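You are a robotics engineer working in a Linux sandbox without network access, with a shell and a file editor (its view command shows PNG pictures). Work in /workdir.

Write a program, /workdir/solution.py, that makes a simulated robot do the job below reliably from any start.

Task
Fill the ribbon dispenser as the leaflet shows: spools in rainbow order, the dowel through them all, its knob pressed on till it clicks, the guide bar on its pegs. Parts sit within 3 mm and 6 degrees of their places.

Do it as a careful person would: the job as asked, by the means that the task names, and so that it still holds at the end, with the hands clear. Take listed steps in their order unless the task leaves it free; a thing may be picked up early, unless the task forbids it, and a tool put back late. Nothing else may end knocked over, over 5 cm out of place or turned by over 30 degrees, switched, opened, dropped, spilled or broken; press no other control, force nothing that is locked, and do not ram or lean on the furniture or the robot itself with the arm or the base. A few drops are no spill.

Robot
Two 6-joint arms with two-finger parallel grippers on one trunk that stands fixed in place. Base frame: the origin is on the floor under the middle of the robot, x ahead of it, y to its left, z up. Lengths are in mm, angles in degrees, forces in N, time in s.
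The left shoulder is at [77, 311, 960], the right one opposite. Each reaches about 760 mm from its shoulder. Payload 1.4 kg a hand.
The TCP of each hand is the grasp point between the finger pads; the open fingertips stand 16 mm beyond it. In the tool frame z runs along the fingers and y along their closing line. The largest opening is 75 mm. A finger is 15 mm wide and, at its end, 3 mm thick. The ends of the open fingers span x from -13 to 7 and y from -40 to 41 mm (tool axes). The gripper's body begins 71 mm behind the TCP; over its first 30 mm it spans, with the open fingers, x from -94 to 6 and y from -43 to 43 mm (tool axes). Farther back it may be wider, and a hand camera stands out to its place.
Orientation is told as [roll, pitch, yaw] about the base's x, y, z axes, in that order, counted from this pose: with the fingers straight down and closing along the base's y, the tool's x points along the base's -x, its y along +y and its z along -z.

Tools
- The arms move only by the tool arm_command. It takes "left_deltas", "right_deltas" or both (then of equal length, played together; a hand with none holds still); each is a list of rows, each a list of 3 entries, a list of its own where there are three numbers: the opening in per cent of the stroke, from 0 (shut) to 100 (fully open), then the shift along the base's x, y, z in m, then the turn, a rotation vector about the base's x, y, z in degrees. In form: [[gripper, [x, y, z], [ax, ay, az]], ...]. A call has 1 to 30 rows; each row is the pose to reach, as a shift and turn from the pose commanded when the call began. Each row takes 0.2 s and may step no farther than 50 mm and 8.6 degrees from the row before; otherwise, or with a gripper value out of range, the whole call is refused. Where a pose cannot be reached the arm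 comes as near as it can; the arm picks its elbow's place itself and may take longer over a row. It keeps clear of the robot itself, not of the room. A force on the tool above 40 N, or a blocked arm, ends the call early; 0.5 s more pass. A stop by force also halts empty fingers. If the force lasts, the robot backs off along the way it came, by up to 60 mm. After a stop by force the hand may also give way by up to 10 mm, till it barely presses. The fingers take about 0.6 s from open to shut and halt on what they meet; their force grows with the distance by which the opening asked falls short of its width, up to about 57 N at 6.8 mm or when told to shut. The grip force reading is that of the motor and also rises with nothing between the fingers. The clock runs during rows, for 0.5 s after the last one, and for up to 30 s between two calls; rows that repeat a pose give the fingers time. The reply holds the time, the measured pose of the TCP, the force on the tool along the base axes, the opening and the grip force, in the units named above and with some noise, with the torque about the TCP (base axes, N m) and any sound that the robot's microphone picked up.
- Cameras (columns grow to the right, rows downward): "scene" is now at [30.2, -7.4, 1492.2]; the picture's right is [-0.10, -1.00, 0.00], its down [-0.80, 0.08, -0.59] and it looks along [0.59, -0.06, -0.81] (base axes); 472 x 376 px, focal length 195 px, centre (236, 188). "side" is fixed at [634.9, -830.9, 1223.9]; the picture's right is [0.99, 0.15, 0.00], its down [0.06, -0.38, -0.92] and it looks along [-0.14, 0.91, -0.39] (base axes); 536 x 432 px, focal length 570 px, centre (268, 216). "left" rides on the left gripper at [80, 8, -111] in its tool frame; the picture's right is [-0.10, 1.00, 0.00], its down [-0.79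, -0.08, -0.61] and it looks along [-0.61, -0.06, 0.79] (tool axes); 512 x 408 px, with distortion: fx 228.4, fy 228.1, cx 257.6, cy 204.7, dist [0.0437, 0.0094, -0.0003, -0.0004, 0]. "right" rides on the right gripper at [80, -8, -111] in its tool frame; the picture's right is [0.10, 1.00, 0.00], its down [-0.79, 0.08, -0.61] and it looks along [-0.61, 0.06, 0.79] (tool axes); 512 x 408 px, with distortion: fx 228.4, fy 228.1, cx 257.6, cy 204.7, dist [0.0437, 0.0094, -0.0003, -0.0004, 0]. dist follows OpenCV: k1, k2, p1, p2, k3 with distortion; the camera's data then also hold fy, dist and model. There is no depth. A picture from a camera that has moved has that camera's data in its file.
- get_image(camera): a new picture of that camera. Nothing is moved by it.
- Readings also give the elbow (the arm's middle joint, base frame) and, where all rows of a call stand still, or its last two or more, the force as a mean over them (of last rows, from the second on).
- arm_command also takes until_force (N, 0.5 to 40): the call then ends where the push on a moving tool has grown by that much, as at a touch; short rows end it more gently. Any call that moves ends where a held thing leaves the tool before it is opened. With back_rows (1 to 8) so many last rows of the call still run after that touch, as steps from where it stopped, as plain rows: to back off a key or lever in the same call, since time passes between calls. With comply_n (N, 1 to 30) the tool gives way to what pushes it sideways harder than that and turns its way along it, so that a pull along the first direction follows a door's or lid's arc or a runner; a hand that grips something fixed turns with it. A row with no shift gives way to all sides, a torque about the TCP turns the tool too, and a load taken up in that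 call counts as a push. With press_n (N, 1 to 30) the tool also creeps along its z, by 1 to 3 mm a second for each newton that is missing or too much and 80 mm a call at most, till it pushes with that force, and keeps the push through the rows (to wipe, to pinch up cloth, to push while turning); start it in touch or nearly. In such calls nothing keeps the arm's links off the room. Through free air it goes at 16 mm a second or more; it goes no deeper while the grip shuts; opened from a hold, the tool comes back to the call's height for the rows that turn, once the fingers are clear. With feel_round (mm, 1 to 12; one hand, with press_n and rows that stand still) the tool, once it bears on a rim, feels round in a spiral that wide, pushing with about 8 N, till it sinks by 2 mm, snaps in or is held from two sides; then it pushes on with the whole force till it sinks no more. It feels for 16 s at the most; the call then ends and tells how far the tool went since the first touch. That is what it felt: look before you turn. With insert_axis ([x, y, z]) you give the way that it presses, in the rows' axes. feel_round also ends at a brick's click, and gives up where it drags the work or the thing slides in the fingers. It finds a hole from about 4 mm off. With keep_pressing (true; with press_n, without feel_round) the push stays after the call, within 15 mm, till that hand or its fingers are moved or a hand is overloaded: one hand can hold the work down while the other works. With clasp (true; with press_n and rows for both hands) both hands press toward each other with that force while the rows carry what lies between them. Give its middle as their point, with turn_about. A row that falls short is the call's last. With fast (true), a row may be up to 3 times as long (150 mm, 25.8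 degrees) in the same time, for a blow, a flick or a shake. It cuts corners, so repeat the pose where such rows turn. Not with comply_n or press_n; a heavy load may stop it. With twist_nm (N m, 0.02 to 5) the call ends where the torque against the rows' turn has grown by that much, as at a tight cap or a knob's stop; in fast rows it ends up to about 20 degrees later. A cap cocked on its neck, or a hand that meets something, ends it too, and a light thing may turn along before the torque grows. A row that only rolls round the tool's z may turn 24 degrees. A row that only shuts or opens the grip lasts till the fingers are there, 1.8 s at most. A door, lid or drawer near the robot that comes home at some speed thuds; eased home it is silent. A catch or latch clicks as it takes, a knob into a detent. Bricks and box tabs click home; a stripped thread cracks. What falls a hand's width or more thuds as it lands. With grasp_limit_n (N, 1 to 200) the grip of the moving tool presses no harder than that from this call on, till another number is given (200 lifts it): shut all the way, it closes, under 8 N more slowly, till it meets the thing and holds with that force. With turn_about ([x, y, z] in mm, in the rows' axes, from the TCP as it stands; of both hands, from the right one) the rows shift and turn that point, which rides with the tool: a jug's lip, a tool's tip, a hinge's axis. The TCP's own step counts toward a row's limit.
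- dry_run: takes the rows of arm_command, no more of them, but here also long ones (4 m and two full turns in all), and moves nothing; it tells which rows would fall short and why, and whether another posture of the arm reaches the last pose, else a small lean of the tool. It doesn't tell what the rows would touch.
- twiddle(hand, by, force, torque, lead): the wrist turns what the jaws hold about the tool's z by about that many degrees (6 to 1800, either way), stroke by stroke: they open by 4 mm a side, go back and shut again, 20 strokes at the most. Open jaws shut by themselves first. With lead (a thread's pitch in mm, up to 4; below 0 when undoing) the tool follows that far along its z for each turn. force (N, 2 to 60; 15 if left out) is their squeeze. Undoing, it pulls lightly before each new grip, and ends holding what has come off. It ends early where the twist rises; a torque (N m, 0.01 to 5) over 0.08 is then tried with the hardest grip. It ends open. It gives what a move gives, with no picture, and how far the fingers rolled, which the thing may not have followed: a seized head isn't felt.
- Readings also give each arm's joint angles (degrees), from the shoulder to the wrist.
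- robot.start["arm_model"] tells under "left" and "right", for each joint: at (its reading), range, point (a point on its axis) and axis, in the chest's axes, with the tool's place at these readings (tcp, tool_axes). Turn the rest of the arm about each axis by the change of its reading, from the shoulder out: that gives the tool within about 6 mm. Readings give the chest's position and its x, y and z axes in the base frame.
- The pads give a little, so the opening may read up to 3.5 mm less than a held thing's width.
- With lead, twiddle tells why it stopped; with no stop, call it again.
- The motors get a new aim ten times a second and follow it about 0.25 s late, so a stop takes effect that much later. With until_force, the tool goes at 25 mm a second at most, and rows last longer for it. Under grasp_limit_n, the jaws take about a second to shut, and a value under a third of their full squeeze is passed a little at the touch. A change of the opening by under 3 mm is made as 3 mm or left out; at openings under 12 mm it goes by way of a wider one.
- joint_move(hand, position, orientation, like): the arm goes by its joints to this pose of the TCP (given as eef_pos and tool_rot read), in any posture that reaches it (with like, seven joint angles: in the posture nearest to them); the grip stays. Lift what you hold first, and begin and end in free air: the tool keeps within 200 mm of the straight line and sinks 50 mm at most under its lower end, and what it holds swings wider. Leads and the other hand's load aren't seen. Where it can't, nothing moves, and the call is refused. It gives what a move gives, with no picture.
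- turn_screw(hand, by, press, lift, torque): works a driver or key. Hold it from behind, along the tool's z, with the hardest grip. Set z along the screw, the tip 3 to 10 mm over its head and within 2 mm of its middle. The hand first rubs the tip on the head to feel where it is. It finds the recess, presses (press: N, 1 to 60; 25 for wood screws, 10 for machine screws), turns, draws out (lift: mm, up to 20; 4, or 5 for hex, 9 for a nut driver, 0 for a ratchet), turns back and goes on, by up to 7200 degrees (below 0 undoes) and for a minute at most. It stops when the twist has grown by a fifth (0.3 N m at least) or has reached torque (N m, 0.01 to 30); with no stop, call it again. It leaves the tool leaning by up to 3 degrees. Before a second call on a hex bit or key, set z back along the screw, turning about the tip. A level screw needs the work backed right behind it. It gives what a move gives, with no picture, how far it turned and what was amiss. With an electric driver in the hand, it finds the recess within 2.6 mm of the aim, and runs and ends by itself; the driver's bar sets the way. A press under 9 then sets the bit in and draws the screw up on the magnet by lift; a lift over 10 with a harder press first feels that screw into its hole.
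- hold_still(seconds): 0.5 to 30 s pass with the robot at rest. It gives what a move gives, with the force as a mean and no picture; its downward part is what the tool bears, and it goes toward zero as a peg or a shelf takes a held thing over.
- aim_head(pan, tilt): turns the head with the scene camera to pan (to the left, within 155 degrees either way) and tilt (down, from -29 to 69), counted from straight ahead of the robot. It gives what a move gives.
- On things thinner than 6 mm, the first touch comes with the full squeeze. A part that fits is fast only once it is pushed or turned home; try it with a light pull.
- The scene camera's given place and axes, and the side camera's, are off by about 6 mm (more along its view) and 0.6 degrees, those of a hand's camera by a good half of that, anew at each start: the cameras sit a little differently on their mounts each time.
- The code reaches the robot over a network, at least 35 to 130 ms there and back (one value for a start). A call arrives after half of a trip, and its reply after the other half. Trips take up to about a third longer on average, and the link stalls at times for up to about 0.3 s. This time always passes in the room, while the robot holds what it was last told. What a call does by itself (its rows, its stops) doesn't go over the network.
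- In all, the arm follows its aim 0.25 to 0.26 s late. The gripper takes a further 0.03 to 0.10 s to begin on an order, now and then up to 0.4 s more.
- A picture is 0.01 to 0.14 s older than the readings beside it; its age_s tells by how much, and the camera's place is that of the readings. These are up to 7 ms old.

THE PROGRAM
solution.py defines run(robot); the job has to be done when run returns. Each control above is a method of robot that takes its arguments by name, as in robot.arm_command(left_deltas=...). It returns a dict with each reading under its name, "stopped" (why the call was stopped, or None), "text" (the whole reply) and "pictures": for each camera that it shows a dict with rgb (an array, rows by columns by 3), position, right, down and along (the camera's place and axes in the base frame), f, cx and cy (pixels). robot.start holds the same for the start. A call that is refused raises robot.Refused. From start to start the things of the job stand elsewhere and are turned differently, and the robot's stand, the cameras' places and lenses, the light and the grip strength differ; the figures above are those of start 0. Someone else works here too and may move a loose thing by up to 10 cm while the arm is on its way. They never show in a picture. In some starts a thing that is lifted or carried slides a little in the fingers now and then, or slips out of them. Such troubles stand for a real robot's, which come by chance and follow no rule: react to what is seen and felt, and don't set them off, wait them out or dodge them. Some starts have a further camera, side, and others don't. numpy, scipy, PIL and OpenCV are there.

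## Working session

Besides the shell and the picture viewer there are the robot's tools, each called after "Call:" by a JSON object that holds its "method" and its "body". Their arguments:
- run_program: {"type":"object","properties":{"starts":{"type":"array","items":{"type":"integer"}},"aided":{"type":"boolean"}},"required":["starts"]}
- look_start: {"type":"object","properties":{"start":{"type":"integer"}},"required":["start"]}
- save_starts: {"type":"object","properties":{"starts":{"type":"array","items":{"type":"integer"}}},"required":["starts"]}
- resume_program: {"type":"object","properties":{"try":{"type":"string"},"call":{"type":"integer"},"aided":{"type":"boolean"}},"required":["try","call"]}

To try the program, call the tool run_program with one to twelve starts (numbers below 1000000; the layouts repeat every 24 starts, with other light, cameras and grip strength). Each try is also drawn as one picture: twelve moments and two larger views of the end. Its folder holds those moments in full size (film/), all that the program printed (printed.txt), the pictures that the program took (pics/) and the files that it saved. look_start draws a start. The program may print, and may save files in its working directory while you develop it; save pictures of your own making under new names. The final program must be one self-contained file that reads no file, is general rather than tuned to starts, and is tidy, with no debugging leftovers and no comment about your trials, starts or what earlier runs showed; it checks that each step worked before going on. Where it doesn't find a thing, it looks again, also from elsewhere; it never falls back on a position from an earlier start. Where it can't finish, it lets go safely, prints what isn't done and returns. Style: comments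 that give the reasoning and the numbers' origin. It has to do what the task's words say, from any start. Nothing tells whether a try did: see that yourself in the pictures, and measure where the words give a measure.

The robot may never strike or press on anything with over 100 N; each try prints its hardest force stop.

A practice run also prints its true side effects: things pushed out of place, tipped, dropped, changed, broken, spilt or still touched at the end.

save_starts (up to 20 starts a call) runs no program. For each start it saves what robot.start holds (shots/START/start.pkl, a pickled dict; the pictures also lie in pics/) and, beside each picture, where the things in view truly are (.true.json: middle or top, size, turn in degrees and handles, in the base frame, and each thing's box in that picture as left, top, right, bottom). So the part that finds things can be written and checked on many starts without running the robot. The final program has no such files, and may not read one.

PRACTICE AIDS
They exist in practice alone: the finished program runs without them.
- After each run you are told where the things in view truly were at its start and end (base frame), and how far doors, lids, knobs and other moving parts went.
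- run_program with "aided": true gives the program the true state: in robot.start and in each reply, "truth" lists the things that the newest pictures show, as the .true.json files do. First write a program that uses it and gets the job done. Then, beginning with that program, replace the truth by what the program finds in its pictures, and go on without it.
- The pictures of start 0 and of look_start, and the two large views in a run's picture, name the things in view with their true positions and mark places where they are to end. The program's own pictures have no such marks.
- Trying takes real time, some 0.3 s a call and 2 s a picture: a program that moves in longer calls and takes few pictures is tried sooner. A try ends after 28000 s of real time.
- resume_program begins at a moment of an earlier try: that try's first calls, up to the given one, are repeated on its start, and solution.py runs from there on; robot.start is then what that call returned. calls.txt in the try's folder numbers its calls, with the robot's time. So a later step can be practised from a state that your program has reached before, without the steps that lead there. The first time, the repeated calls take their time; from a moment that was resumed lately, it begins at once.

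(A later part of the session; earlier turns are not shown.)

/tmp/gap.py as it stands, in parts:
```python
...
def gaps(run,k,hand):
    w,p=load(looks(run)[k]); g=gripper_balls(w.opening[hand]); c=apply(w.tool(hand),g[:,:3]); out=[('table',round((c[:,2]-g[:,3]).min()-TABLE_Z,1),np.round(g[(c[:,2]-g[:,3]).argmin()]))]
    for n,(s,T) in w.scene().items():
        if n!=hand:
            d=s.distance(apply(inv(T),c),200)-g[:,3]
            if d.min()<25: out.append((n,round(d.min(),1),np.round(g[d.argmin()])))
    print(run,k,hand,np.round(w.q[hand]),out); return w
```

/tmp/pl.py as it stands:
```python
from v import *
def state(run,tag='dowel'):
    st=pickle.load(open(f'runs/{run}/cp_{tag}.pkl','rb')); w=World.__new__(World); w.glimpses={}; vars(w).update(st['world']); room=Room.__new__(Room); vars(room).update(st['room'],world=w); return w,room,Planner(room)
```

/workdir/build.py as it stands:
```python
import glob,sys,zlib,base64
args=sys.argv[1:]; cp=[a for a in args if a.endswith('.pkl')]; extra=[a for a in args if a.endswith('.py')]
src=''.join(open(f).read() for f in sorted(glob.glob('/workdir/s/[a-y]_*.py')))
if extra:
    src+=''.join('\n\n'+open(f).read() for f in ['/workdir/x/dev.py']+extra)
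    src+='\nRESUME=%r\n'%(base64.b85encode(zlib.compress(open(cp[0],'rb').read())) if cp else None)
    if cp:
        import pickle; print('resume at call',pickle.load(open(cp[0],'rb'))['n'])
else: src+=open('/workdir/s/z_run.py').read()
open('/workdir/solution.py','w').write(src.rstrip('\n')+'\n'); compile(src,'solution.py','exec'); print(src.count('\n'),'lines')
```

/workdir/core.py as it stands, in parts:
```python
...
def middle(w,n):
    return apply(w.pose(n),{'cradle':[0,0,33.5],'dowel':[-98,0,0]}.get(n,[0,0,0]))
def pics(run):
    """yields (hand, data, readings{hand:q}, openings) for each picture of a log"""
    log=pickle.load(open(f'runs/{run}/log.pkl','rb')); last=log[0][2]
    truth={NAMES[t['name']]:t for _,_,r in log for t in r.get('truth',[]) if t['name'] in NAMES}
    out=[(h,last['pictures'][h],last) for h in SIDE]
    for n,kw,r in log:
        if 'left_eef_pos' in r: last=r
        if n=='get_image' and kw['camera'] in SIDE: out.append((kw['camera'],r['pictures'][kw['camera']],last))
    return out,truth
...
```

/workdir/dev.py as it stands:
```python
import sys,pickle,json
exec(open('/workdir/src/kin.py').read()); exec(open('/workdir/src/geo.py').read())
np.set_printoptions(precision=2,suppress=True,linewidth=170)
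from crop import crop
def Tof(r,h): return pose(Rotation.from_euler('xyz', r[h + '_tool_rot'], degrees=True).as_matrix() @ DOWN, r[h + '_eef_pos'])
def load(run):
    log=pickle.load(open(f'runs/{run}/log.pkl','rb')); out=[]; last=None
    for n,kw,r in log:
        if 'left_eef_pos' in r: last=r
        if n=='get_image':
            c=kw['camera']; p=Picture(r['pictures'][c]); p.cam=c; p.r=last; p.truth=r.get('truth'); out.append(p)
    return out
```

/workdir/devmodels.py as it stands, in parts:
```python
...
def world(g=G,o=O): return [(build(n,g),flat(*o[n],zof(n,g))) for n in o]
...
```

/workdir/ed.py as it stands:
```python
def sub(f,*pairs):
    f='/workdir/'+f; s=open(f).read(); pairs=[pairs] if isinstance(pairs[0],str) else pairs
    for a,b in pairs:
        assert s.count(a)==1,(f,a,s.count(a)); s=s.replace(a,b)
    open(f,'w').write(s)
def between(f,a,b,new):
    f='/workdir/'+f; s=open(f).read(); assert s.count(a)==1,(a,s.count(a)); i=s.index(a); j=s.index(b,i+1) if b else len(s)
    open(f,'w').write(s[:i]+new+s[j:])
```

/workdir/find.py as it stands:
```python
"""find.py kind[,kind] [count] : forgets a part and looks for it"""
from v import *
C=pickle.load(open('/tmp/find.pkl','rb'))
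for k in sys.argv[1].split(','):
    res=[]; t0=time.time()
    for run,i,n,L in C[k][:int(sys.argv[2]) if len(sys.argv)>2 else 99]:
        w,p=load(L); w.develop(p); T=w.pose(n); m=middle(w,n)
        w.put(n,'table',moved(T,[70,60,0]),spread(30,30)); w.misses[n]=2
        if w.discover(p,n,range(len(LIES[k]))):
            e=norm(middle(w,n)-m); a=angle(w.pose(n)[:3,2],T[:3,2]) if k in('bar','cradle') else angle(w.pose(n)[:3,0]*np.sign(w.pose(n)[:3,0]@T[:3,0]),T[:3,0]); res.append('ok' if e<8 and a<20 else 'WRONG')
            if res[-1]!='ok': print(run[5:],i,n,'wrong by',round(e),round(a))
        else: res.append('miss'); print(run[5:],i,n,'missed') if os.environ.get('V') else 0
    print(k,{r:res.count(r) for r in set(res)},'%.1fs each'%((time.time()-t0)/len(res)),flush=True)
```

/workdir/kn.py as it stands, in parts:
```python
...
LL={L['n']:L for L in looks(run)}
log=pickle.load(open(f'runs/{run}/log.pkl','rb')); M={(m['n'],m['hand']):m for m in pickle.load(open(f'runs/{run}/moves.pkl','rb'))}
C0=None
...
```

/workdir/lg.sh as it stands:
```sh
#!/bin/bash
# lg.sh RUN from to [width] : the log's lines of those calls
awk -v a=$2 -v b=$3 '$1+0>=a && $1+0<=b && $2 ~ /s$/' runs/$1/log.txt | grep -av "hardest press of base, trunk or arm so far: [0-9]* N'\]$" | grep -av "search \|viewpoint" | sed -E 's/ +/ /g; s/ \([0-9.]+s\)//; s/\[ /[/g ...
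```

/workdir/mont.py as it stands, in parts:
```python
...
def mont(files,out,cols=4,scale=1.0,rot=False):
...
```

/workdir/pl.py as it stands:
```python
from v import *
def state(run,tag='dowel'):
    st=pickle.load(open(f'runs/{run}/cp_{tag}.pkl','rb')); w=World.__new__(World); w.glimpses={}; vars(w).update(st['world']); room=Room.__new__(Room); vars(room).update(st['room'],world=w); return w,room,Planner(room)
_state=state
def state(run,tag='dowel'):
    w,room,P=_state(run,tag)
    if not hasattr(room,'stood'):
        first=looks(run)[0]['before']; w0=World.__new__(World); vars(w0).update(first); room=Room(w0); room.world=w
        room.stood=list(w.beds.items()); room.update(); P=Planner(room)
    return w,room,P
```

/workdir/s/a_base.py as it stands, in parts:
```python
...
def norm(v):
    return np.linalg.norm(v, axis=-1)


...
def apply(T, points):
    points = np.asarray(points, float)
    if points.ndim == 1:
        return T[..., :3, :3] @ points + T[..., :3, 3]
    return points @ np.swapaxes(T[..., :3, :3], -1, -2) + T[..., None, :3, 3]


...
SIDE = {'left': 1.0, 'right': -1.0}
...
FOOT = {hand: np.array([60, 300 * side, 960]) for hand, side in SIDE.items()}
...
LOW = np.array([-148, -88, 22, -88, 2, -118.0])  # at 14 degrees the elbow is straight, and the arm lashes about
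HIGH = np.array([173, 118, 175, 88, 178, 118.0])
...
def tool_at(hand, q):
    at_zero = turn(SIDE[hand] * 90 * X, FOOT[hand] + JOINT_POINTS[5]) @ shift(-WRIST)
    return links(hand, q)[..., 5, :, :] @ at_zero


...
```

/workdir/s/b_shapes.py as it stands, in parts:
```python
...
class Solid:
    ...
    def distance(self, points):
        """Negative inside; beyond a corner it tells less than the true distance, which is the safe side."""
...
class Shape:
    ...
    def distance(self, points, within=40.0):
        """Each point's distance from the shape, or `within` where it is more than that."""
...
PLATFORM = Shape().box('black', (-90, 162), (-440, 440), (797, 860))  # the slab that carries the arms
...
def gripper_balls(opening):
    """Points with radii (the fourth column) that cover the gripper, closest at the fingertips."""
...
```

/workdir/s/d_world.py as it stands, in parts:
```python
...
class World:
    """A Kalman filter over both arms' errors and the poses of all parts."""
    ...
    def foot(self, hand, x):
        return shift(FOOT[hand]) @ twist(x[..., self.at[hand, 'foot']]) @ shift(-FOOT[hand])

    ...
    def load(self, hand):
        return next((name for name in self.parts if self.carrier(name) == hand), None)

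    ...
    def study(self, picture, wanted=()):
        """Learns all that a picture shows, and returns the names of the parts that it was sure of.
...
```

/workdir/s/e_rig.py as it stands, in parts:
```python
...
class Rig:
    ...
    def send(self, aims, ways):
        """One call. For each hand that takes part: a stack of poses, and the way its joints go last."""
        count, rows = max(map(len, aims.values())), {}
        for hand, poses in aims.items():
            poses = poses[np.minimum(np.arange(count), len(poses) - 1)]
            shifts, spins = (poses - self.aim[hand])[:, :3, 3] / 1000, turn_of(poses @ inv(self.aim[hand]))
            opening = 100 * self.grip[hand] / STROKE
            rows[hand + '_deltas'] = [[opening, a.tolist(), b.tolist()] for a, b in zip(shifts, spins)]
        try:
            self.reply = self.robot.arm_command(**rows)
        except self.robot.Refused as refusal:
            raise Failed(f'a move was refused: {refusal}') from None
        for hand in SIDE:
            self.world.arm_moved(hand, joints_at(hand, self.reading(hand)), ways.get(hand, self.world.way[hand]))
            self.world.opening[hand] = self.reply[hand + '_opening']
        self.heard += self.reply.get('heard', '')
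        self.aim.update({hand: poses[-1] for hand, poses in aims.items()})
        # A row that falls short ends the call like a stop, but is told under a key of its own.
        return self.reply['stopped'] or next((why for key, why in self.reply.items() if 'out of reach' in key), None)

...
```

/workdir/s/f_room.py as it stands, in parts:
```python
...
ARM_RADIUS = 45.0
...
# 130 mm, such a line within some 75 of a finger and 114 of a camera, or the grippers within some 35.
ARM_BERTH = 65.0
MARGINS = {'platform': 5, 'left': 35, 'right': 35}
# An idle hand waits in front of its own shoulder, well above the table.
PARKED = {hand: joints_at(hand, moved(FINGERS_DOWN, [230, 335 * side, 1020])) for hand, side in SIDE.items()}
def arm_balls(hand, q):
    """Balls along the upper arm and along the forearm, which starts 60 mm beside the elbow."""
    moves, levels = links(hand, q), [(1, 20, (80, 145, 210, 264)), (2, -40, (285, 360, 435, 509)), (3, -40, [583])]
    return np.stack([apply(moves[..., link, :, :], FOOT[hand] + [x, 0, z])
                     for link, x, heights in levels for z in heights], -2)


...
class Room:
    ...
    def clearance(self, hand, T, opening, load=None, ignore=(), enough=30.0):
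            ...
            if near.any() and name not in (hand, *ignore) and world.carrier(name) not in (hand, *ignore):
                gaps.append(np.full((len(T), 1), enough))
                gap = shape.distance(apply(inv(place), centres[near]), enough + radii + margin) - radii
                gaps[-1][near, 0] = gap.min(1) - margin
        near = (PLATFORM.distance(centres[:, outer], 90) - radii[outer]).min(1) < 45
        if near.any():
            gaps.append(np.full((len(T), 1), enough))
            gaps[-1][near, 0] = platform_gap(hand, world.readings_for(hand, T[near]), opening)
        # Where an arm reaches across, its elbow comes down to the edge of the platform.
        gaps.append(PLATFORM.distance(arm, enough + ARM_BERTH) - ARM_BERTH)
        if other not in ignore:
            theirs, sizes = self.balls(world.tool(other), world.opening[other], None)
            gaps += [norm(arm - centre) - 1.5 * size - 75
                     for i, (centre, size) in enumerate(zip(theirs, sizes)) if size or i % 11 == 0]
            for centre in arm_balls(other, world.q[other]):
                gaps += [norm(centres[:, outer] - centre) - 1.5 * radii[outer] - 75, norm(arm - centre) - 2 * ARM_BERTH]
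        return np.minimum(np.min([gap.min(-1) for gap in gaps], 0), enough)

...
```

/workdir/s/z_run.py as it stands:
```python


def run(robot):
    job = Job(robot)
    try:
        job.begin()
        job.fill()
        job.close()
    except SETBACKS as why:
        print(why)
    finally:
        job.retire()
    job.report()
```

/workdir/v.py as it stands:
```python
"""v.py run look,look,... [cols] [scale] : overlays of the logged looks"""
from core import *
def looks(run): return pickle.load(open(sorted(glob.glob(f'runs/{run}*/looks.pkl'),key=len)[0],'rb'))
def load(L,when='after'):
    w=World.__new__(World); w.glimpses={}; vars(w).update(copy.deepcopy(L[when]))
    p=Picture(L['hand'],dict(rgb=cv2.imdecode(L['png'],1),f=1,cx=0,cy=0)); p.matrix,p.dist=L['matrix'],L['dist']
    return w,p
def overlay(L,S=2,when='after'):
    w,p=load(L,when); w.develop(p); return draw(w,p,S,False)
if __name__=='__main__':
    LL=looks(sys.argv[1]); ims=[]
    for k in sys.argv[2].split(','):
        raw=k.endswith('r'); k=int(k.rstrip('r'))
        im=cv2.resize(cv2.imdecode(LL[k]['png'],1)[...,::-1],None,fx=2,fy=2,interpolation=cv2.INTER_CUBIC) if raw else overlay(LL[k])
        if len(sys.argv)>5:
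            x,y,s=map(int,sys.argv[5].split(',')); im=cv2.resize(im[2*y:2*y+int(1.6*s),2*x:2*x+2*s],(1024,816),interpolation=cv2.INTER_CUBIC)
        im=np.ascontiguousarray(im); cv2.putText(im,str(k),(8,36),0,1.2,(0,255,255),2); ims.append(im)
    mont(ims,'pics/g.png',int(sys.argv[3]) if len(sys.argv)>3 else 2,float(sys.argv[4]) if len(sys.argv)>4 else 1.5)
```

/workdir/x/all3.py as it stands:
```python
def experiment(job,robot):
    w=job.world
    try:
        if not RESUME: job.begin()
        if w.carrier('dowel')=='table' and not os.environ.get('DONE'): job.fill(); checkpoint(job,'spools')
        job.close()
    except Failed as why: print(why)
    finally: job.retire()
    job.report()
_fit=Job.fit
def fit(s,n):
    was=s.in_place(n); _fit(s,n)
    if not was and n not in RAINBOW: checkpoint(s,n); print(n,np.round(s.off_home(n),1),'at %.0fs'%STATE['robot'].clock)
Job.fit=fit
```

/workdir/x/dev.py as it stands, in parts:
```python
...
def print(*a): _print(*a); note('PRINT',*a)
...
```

```bash
cd /workdir; export OMP_NUM_THREADS=1; cat > /tmp/q.py <<'E'
from ed import *
sub('s/f_room.py','''ARM_BERTH = 65.0
''','''ARM_BERTH = 65.0
ELBOW = np.array([0, 0, 0, 10, 30, 0, 0, 0, 0])  # at the elbow's housing it wants so much more
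''')
sub('s/f_room.py','''            gaps += [norm(arm - centre) - 1.5 * size - 75
''','''            gaps += [norm(arm - centre) - 1.5 * size - 75 - ELBOW
''')
sub('s/f_room.py','''            for centre in arm_balls(other, world.q[other]):
                gaps += [norm(centres[:, outer] - centre) - 1.5 * radii[outer] - 75, norm(arm - centre) - 2 * ARM_BERTH]
''','''            for centre, more in zip(arm_balls(other, world.q[other]), ELBOW):
                gaps.append(norm(centres[:, outer] - centre) - 1.5 * radii[outer] - 75 - more)
                gaps.append(norm(arm - centre) - 2 * ARM_BERTH - ELBOW - more)
''')
from pl import *
import re
np.set_printoptions(precision=0,suppress=True,linewidth=200)
run='runs/026_start133'; M=pickle.load(open(run+'/moves.pkl','rb')); m=[m for m in M if m['n']==212][0]
for n,name,kw,r in pickle.load(open(run+'/log.pkl','rb')):
    if n==211: print([v for k,v in r.items() if 'out of reach' in k],r['left_joint angles'])
for q in m['path']: T=tool_at('left',q); print(q,T[:3,3],T[:3,2].round(2).tolist(),'cam',apply(T,[86,0,-122]),'elbow',arm_balls('left',q)[4])
E
python3 - < /tmp/q.py; ./lg.sh 026_start133 204 216 150
```

```text
["row 10 (row 10: the arm would meet the robot's body; short by 15.0 mm and 4.0 degrees)"] [28.8, -10.4, 0.0, 142.0, 83.8, 125.6, -33.4]
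[ 60. -19. 119.  80. 143. -59.] [ 277.  238. 1082.] [0.69, 0.41, -0.6] cam [ 209.  247. 1215.] elbow [  43.  328. 1265.]
[ 56. -17. 122.  81. 141. -56.] [ 273.  259. 1061.] [0.61, 0.49, -0.63] cam [ 211.  260. 1197.] elbow [  47.  320. 1265.]
[ 52. -16. 125.  81. 139. -53.] [ 265.  279. 1041.] [0.52, 0.55, -0.65] cam [ 211.  273. 1180.] elbow [  51.  312. 1263.]
[ 48. -15. 128.  82. 136. -49.] [ 255.  299. 1024.] [0.42, 0.61, -0.67] cam [ 208.  286. 1165.] elbow [  55.  305. 1262.]
[ 44. -14. 131.  82. 134. -46.] [ 242.  317. 1008.] [0.32, 0.66, -0.68] cam [ 203.  299. 1151.] elbow [  61.  299. 1260.]
[ 40. -13. 133.  82. 132. -43.] [226. 334. 995.] [0.22, 0.7, -0.68] cam [ 195.  310. 1139.] elbow [  66.  295. 1258.]
[ 37. -12. 136.  83. 130. -40.] [209. 350. 983.] [0.11, 0.72, -0.68] cam [ 186.  321. 1128.] elbow [  72.  291. 1256.]
[ 33. -11. 139.  83. 128. -37.] [189. 363. 973.] [-0.0, 0.74, -0.68] cam [ 176.  331. 1119.] elbow [  79.  288. 1254.]
[ 30. -10. 141.  84. 126. -34.] [168. 374. 966.] [-0.11, 0.74, -0.67] cam [ 164.  339. 1111.] elbow [  85.  286. 1251.]
[ 26.  -9. 144.  84. 124. -31.] [147. 382. 959.] [-0.22, 0.73, -0.65] cam [ 152.  345. 1104.] elbow [  92.  284. 1249.]
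[ 23.  -8. 146.  84. 122. -29.] [124. 388. 955.] [-0.32, 0.71, -0.63] cam [ 139.  349. 1098.] elbow [  98.  284. 1246.]
[ 19.  -7. 149.  85. 120. -26.] [101. 391. 952.] [-0.43, 0.68, -0.6] cam [ 126.  352. 1094.] elbow [ 105.  284. 1243.]
[ 16.  -6. 151.  85. 118. -23.] [ 78. 392. 951.] [-0.52, 0.64, -0.57] cam [ 113.  353. 1091.] elbow [ 111.  285. 1240.]
[ 16.  -6. 151.  85. 118. -23.] [ 78. 392. 951.] [-0.52, 0.64, -0.57] cam [ 113.  353. 1091.] elbow [ 111.  285. 1240.]
204 536s look#64 l ('cradle', 'dowel') cra 0.95/204, bar 0.97/196 MISS dowel
204 536s watch dowel out 3.7 org [0.5 -1.2] tip [0.5 -1.2] sd [0.66 0.57 0.64] cradle [539.3 62.5] TRUE [2.4 0.3 -0.2]
205 540s slide r err [0.6 -2.4 -0.2] 0.3° F [-0.5 -0.2 0.4]
206 540s look#65 l ('cradle', 'dowel') cra 0.93/206, bar 0.97/197 MISS dowel
206 540s watch dowel out 1.8 org [0.4 -0.3] tip [0.4 -0.3] sd [0.75 0.48 0.51] cradle [539.2 62.6] TRUE [0.4 0.5 -0.2]
206 540s let_go right 30.6
207 543s set_grip r 30.6 -> 30.6
209 546s look#66 r ('dowel',) cra 0.83/105, bar 0.94/153, dow 0.79/19
209 546s CHECKPOINT dowel
209 546s PRINT dowel [0.9 0. ] at 546s
209 546s fetch knob ['left']
209 546s inspect knob
211 561s REPLY ["left hand out of reach, approached as far as the arm can: row 10 (row 10: the arm would meet the robot's body; short by 15.0 mm and 4
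212 562s PRINT knob: the left hand was stopped (row 10 (row 10: the arm would meet the robot's body; short by 15.0 mm and 4.0 degrees))
212 562s fetch knob ['left']
212 562s inspect knob
214 570s look#67 l ('knob',) kno 1.00/23
214 570s park right
215 578s close_on left knob 22 0
215 578s approach left knob
```

```bash
cd /workdir; export OMP_NUM_THREADS=1; cat > /tmp/q.py <<'E'
from pl import *
np.set_printoptions(precision=0,suppress=True,linewidth=200)
print(FOOT,LOW,HIGH)
def own(h,q,op=75):
    g=gripper_balls(op); c=apply(tool_at(h,q),g[:,:3]); a=np.vstack([FOOT[h]-40*Z,FOOT[h],arm_balls(h,q)[:2]]); D=norm(c[:,None]-a)-g[:,3:]; return D.min(0)
M=pickle.load(open('runs/026_start133/moves.pkl','rb')); m=[m for m in M if m['n']==212][0]
for q in m['path'][6:11]: print(q,own('left',q))
res=[]
for run in sorted(glob.glob('runs/02[12456]_*')):
    for m in pickle.load(open(run+'/moves.pkl','rb')):
        if m['path'][:,2].max()>128 and np.abs(m['q']-m['cmd']).max()<3:
            q=m['path'][m['path'][:,2].argmax()]; res.append((own(m['hand'],q).min().round(),run[5:],m['n'],q.round().tolist()))
print(len(res)); [print(r) for r in sorted(res)[:8]]
E
python3 - < /tmp/q.py
```

```text
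{'left': array([ 60., 300., 960.]), 'right': array([  60., -300.,  960.])} [-148.  -88.   22.  -88.    2. -118.] [173. 118. 175.  88. 178. 118.]
[ 37. -12. 136.  83. 130. -40.] [105.  92.  86. 110.]
[ 33. -11. 139.  83. 128. -37.] [90. 78. 76. 98.]
[ 30. -10. 141.  84. 126. -34.] [75. 64. 68. 87.]
[ 26.  -9. 144.  84. 124. -31.] [60. 50. 57. 76.]
[ 23.  -8. 146.  84. 122. -29.] [46. 37. 48. 66.]
583
(np.float64(31.0), '026_start128', 180, [-17.0, -26.0, 128.0, 86.0, 112.0, 1.0])
(np.float64(40.0), '022_start108', 192, [27.0, -28.0, 135.0, 62.0, 67.0, 6.0])
(np.float64(70.0), '026_start133', 213, [28.0, -8.0, 140.0, 82.0, 125.0, -35.0])
(np.float64(88.0), '022_start106', 249, [9.0, -25.0, 154.0, 60.0, 139.0, -58.0])
(np.float64(93.0), '022_start106', 251, [10.0, -25.0, 153.0, 59.0, 138.0, -59.0])
(np.float64(97.0), '021_start74', 50, [-97.0, 14.0, 131.0, 48.0, 76.0, 21.0])
(np.float64(98.0), '025_start122', 47, [-96.0, 16.0, 130.0, 48.0, 77.0, 20.0])
(np.float64(100.0), '022_start103', 255, [-18.0, -16.0, 131.0, 57.0, 74.0, -36.0])
```

```bash
cd /workdir; export OMP_NUM_THREADS=1; cat > /tmp/q.py <<'E'
from ed import *
sub('s/f_room.py','''        # Where an arm reaches across, its elbow comes down to the edge of the platform.
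        gaps.append(PLATFORM.distance(arm, enough + ARM_BERTH) - ARM_BERTH)
''','''        # An arm that reaches across brings its elbow down to the platform, and one that folds its hand to its foot.
        gaps.append(PLATFORM.distance(arm, enough + ARM_BERTH) - ARM_BERTH)
        gaps.append(norm(centres[:, outer] - FOOT[hand]) - radii[outer] - ARM_RADIUS)
''')
E
python3 - < /tmp/q.py; awk 'length>120{print FILENAME": "FNR}' s/*.py; (T=400 python3 fake.py 12,16 x/all3.py > /tmp/f1.txt 2>&1 &  T=400 python3 fake.py 3,4 x/all3.py > /tmp/f2.txt 2>&1; wait); cat /tmp/f1.txt /tmp/f2.txt
```

```text
--- layout 12
dowel [0.5 0. ] at 352s
knob [0. 0.] at 477s
bar [2. 0.] at 542s
The dispenser is filled.
sim 551s real 70s calls 248 wall 83
--- layout 16
dowel [0.5 0. ] at 360s
knob [0. 0.] at 507s
bar [2. 0.] at 596s
The dispenser is filled.
sim 608s real 109s calls 279 wall 103
--- layout 3
dowel [0.5 0. ] at 367s
knob [0. 0.] at 492s
bar [2. 0.] at 560s
The dispenser is filled.
sim 572s real 74s calls 260 wall 104
--- layout 4
dowel [0.5 0. ] at 388s
knob [0. 0.] at 548s
bar [2. 0.] at 649s
The dispenser is filled.
sim 657s real 132s calls 297 wall 54
```

```bash
cd /workdir; export OMP_NUM_THREADS=1; ls /tmp/find.pkl && (V=1 python3 find.py dowel 40 > /tmp/f1.txt 2>&1 & cat > /tmp/q.py <<'E'
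from pl import *
np.set_printoptions(precision=0,suppress=True,linewidth=200)
# first pictures with the new prior: errors against the truth
for run in ['026_start123','026_start126','026_start127','026_start128','026_start130','026_start136']:
    L=looks(run); w0,_=load(L[0],'before'); w=World({h:tool_at(h,w0.q[h]) for h in SIDE})
    for k in (0,1): w.study(load(L[k])[1])
    old=load(L[1])[0]; t=L[1]['truth']; t={**L[12]['truth'],**t}
    print(run,*['%s %.0f/%s'%(n,norm(middle(w,n)[:2]-t[n]['centre'][:2]),'%.0f'%norm(middle(old,n)[:2]-t[n]['centre'][:2]) if n in old.parts else '-') for n in w.parts if n in t],'lost',set(old.parts)-set(w.parts),flush=True)
E
python3 - < /tmp/q.py; wait); cat /tmp/f1.txt
```

```text
/tmp/find.pkl
026_start123 cradle 1/3 orange 7/1 blue 6/1 bar 3/1 yellow 5/0 lost set()
026_start126 cradle 7/5 orange 217/219 yellow 6/4 green 8/5 blue 6/4 bar 4/4 knob 9/6 lost set()
026_start127 cradle 4/3 yellow 5/4 blue 6/6 bar 7/6 knob 5/6 lost set()
026_start128 orange 271/267 knob 27/16 green 16/18 lost set()
026_start130 cradle 8/7 red 264/263 purple 5/7 bar 7/5 green 5/5 lost set()
026_start136 yellow 13/25 blue 13/28 knob 12/31 lost {'bar', 'cradle'}
021_start75 11 dowel missed
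021_start75 13 dowel wrong by 11 2
dowel {'miss': 1, 'ok': 25, 'WRONG': 1} 2.3s each
```

```bash
cd /workdir; export OMP_NUM_THREADS=1; cat > /tmp/q.py <<'E'
from pl import *
np.set_printoptions(precision=2,suppress=True,linewidth=200)
L=looks('026_start136'); w0,_=load(L[0],'before')
for seed in range(3):
    w=World({h:tool_at(h,w0.q[h]) for h in SIDE}); w.random=np.random.default_rng(seed)
    print([w.study(load(L[k])[1]) for k in (0,1)],list(w.glimpses))
mont([overlay(L[0]),overlay(L[1]),overlay(L[9]),overlay(looks('021_start75')[11])],'pics/g.png',2,1.3); print('drawn')
E
python3 - < /tmp/q.py
```

```text
[{'yellow', 'blue', 'knob'}, set()] ['cradle', 'orange', 'green', 'bar', 'dowel']
[{'yellow', 'knob', 'cradle', 'blue'}, {'cradle'}] ['green', 'bar', 'dowel']
[{'yellow', 'blue', 'knob', 'bar'}, {'cradle', 'bar'}] ['orange', 'green', 'purple', 'dowel']
drawn
```

View /workdir/pics/g.png

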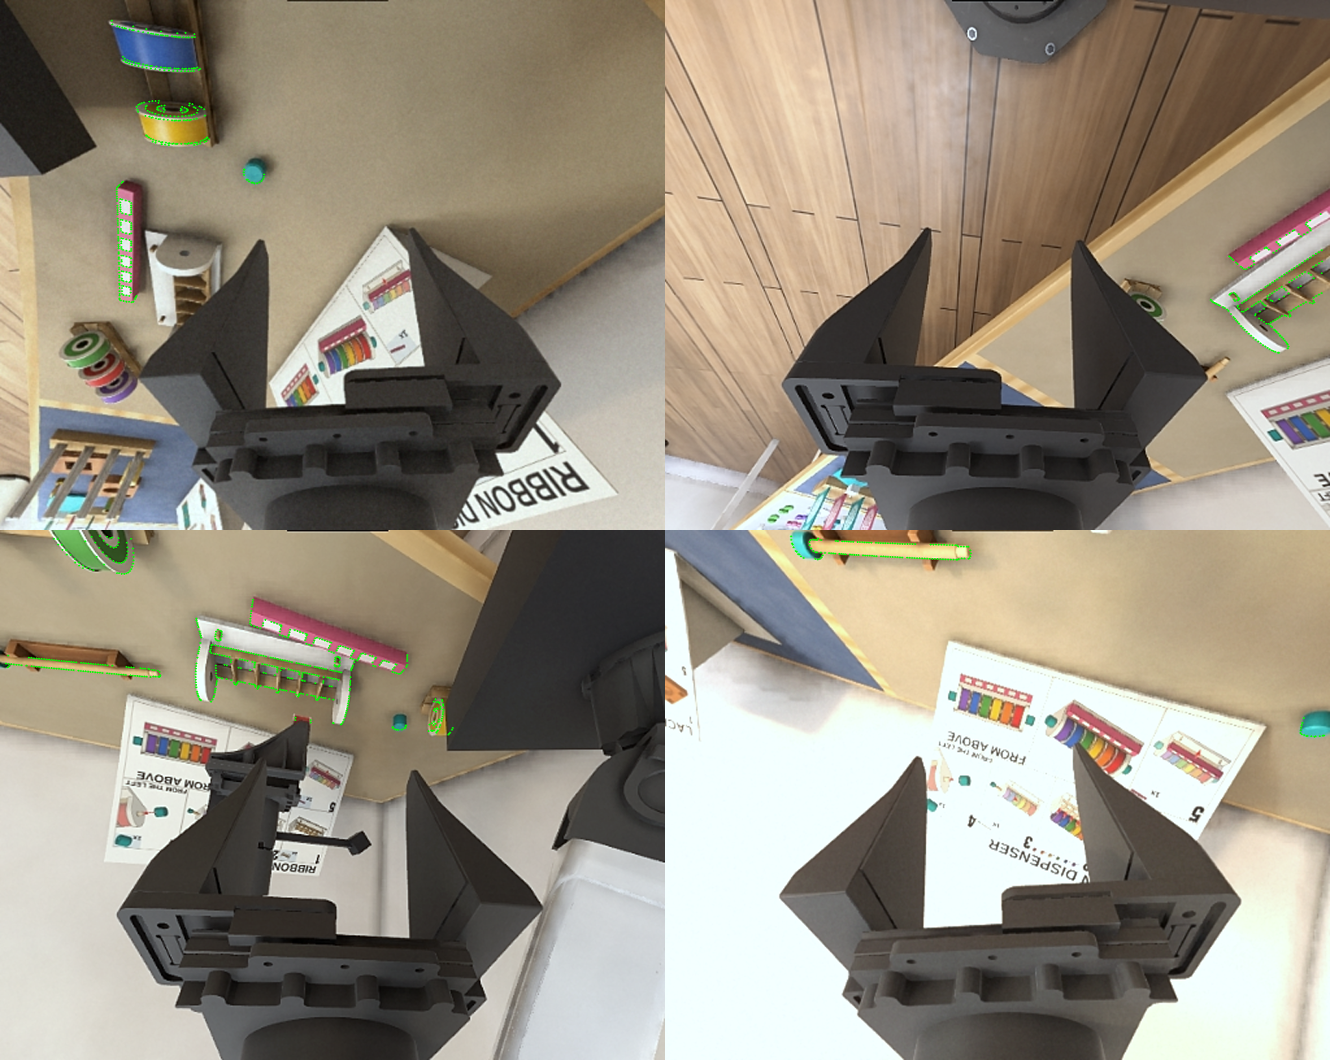

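```bash
cd /workdir; cp -r s old/s_027; python3 build.py x/all3.py
```

```text
2784 lines
```

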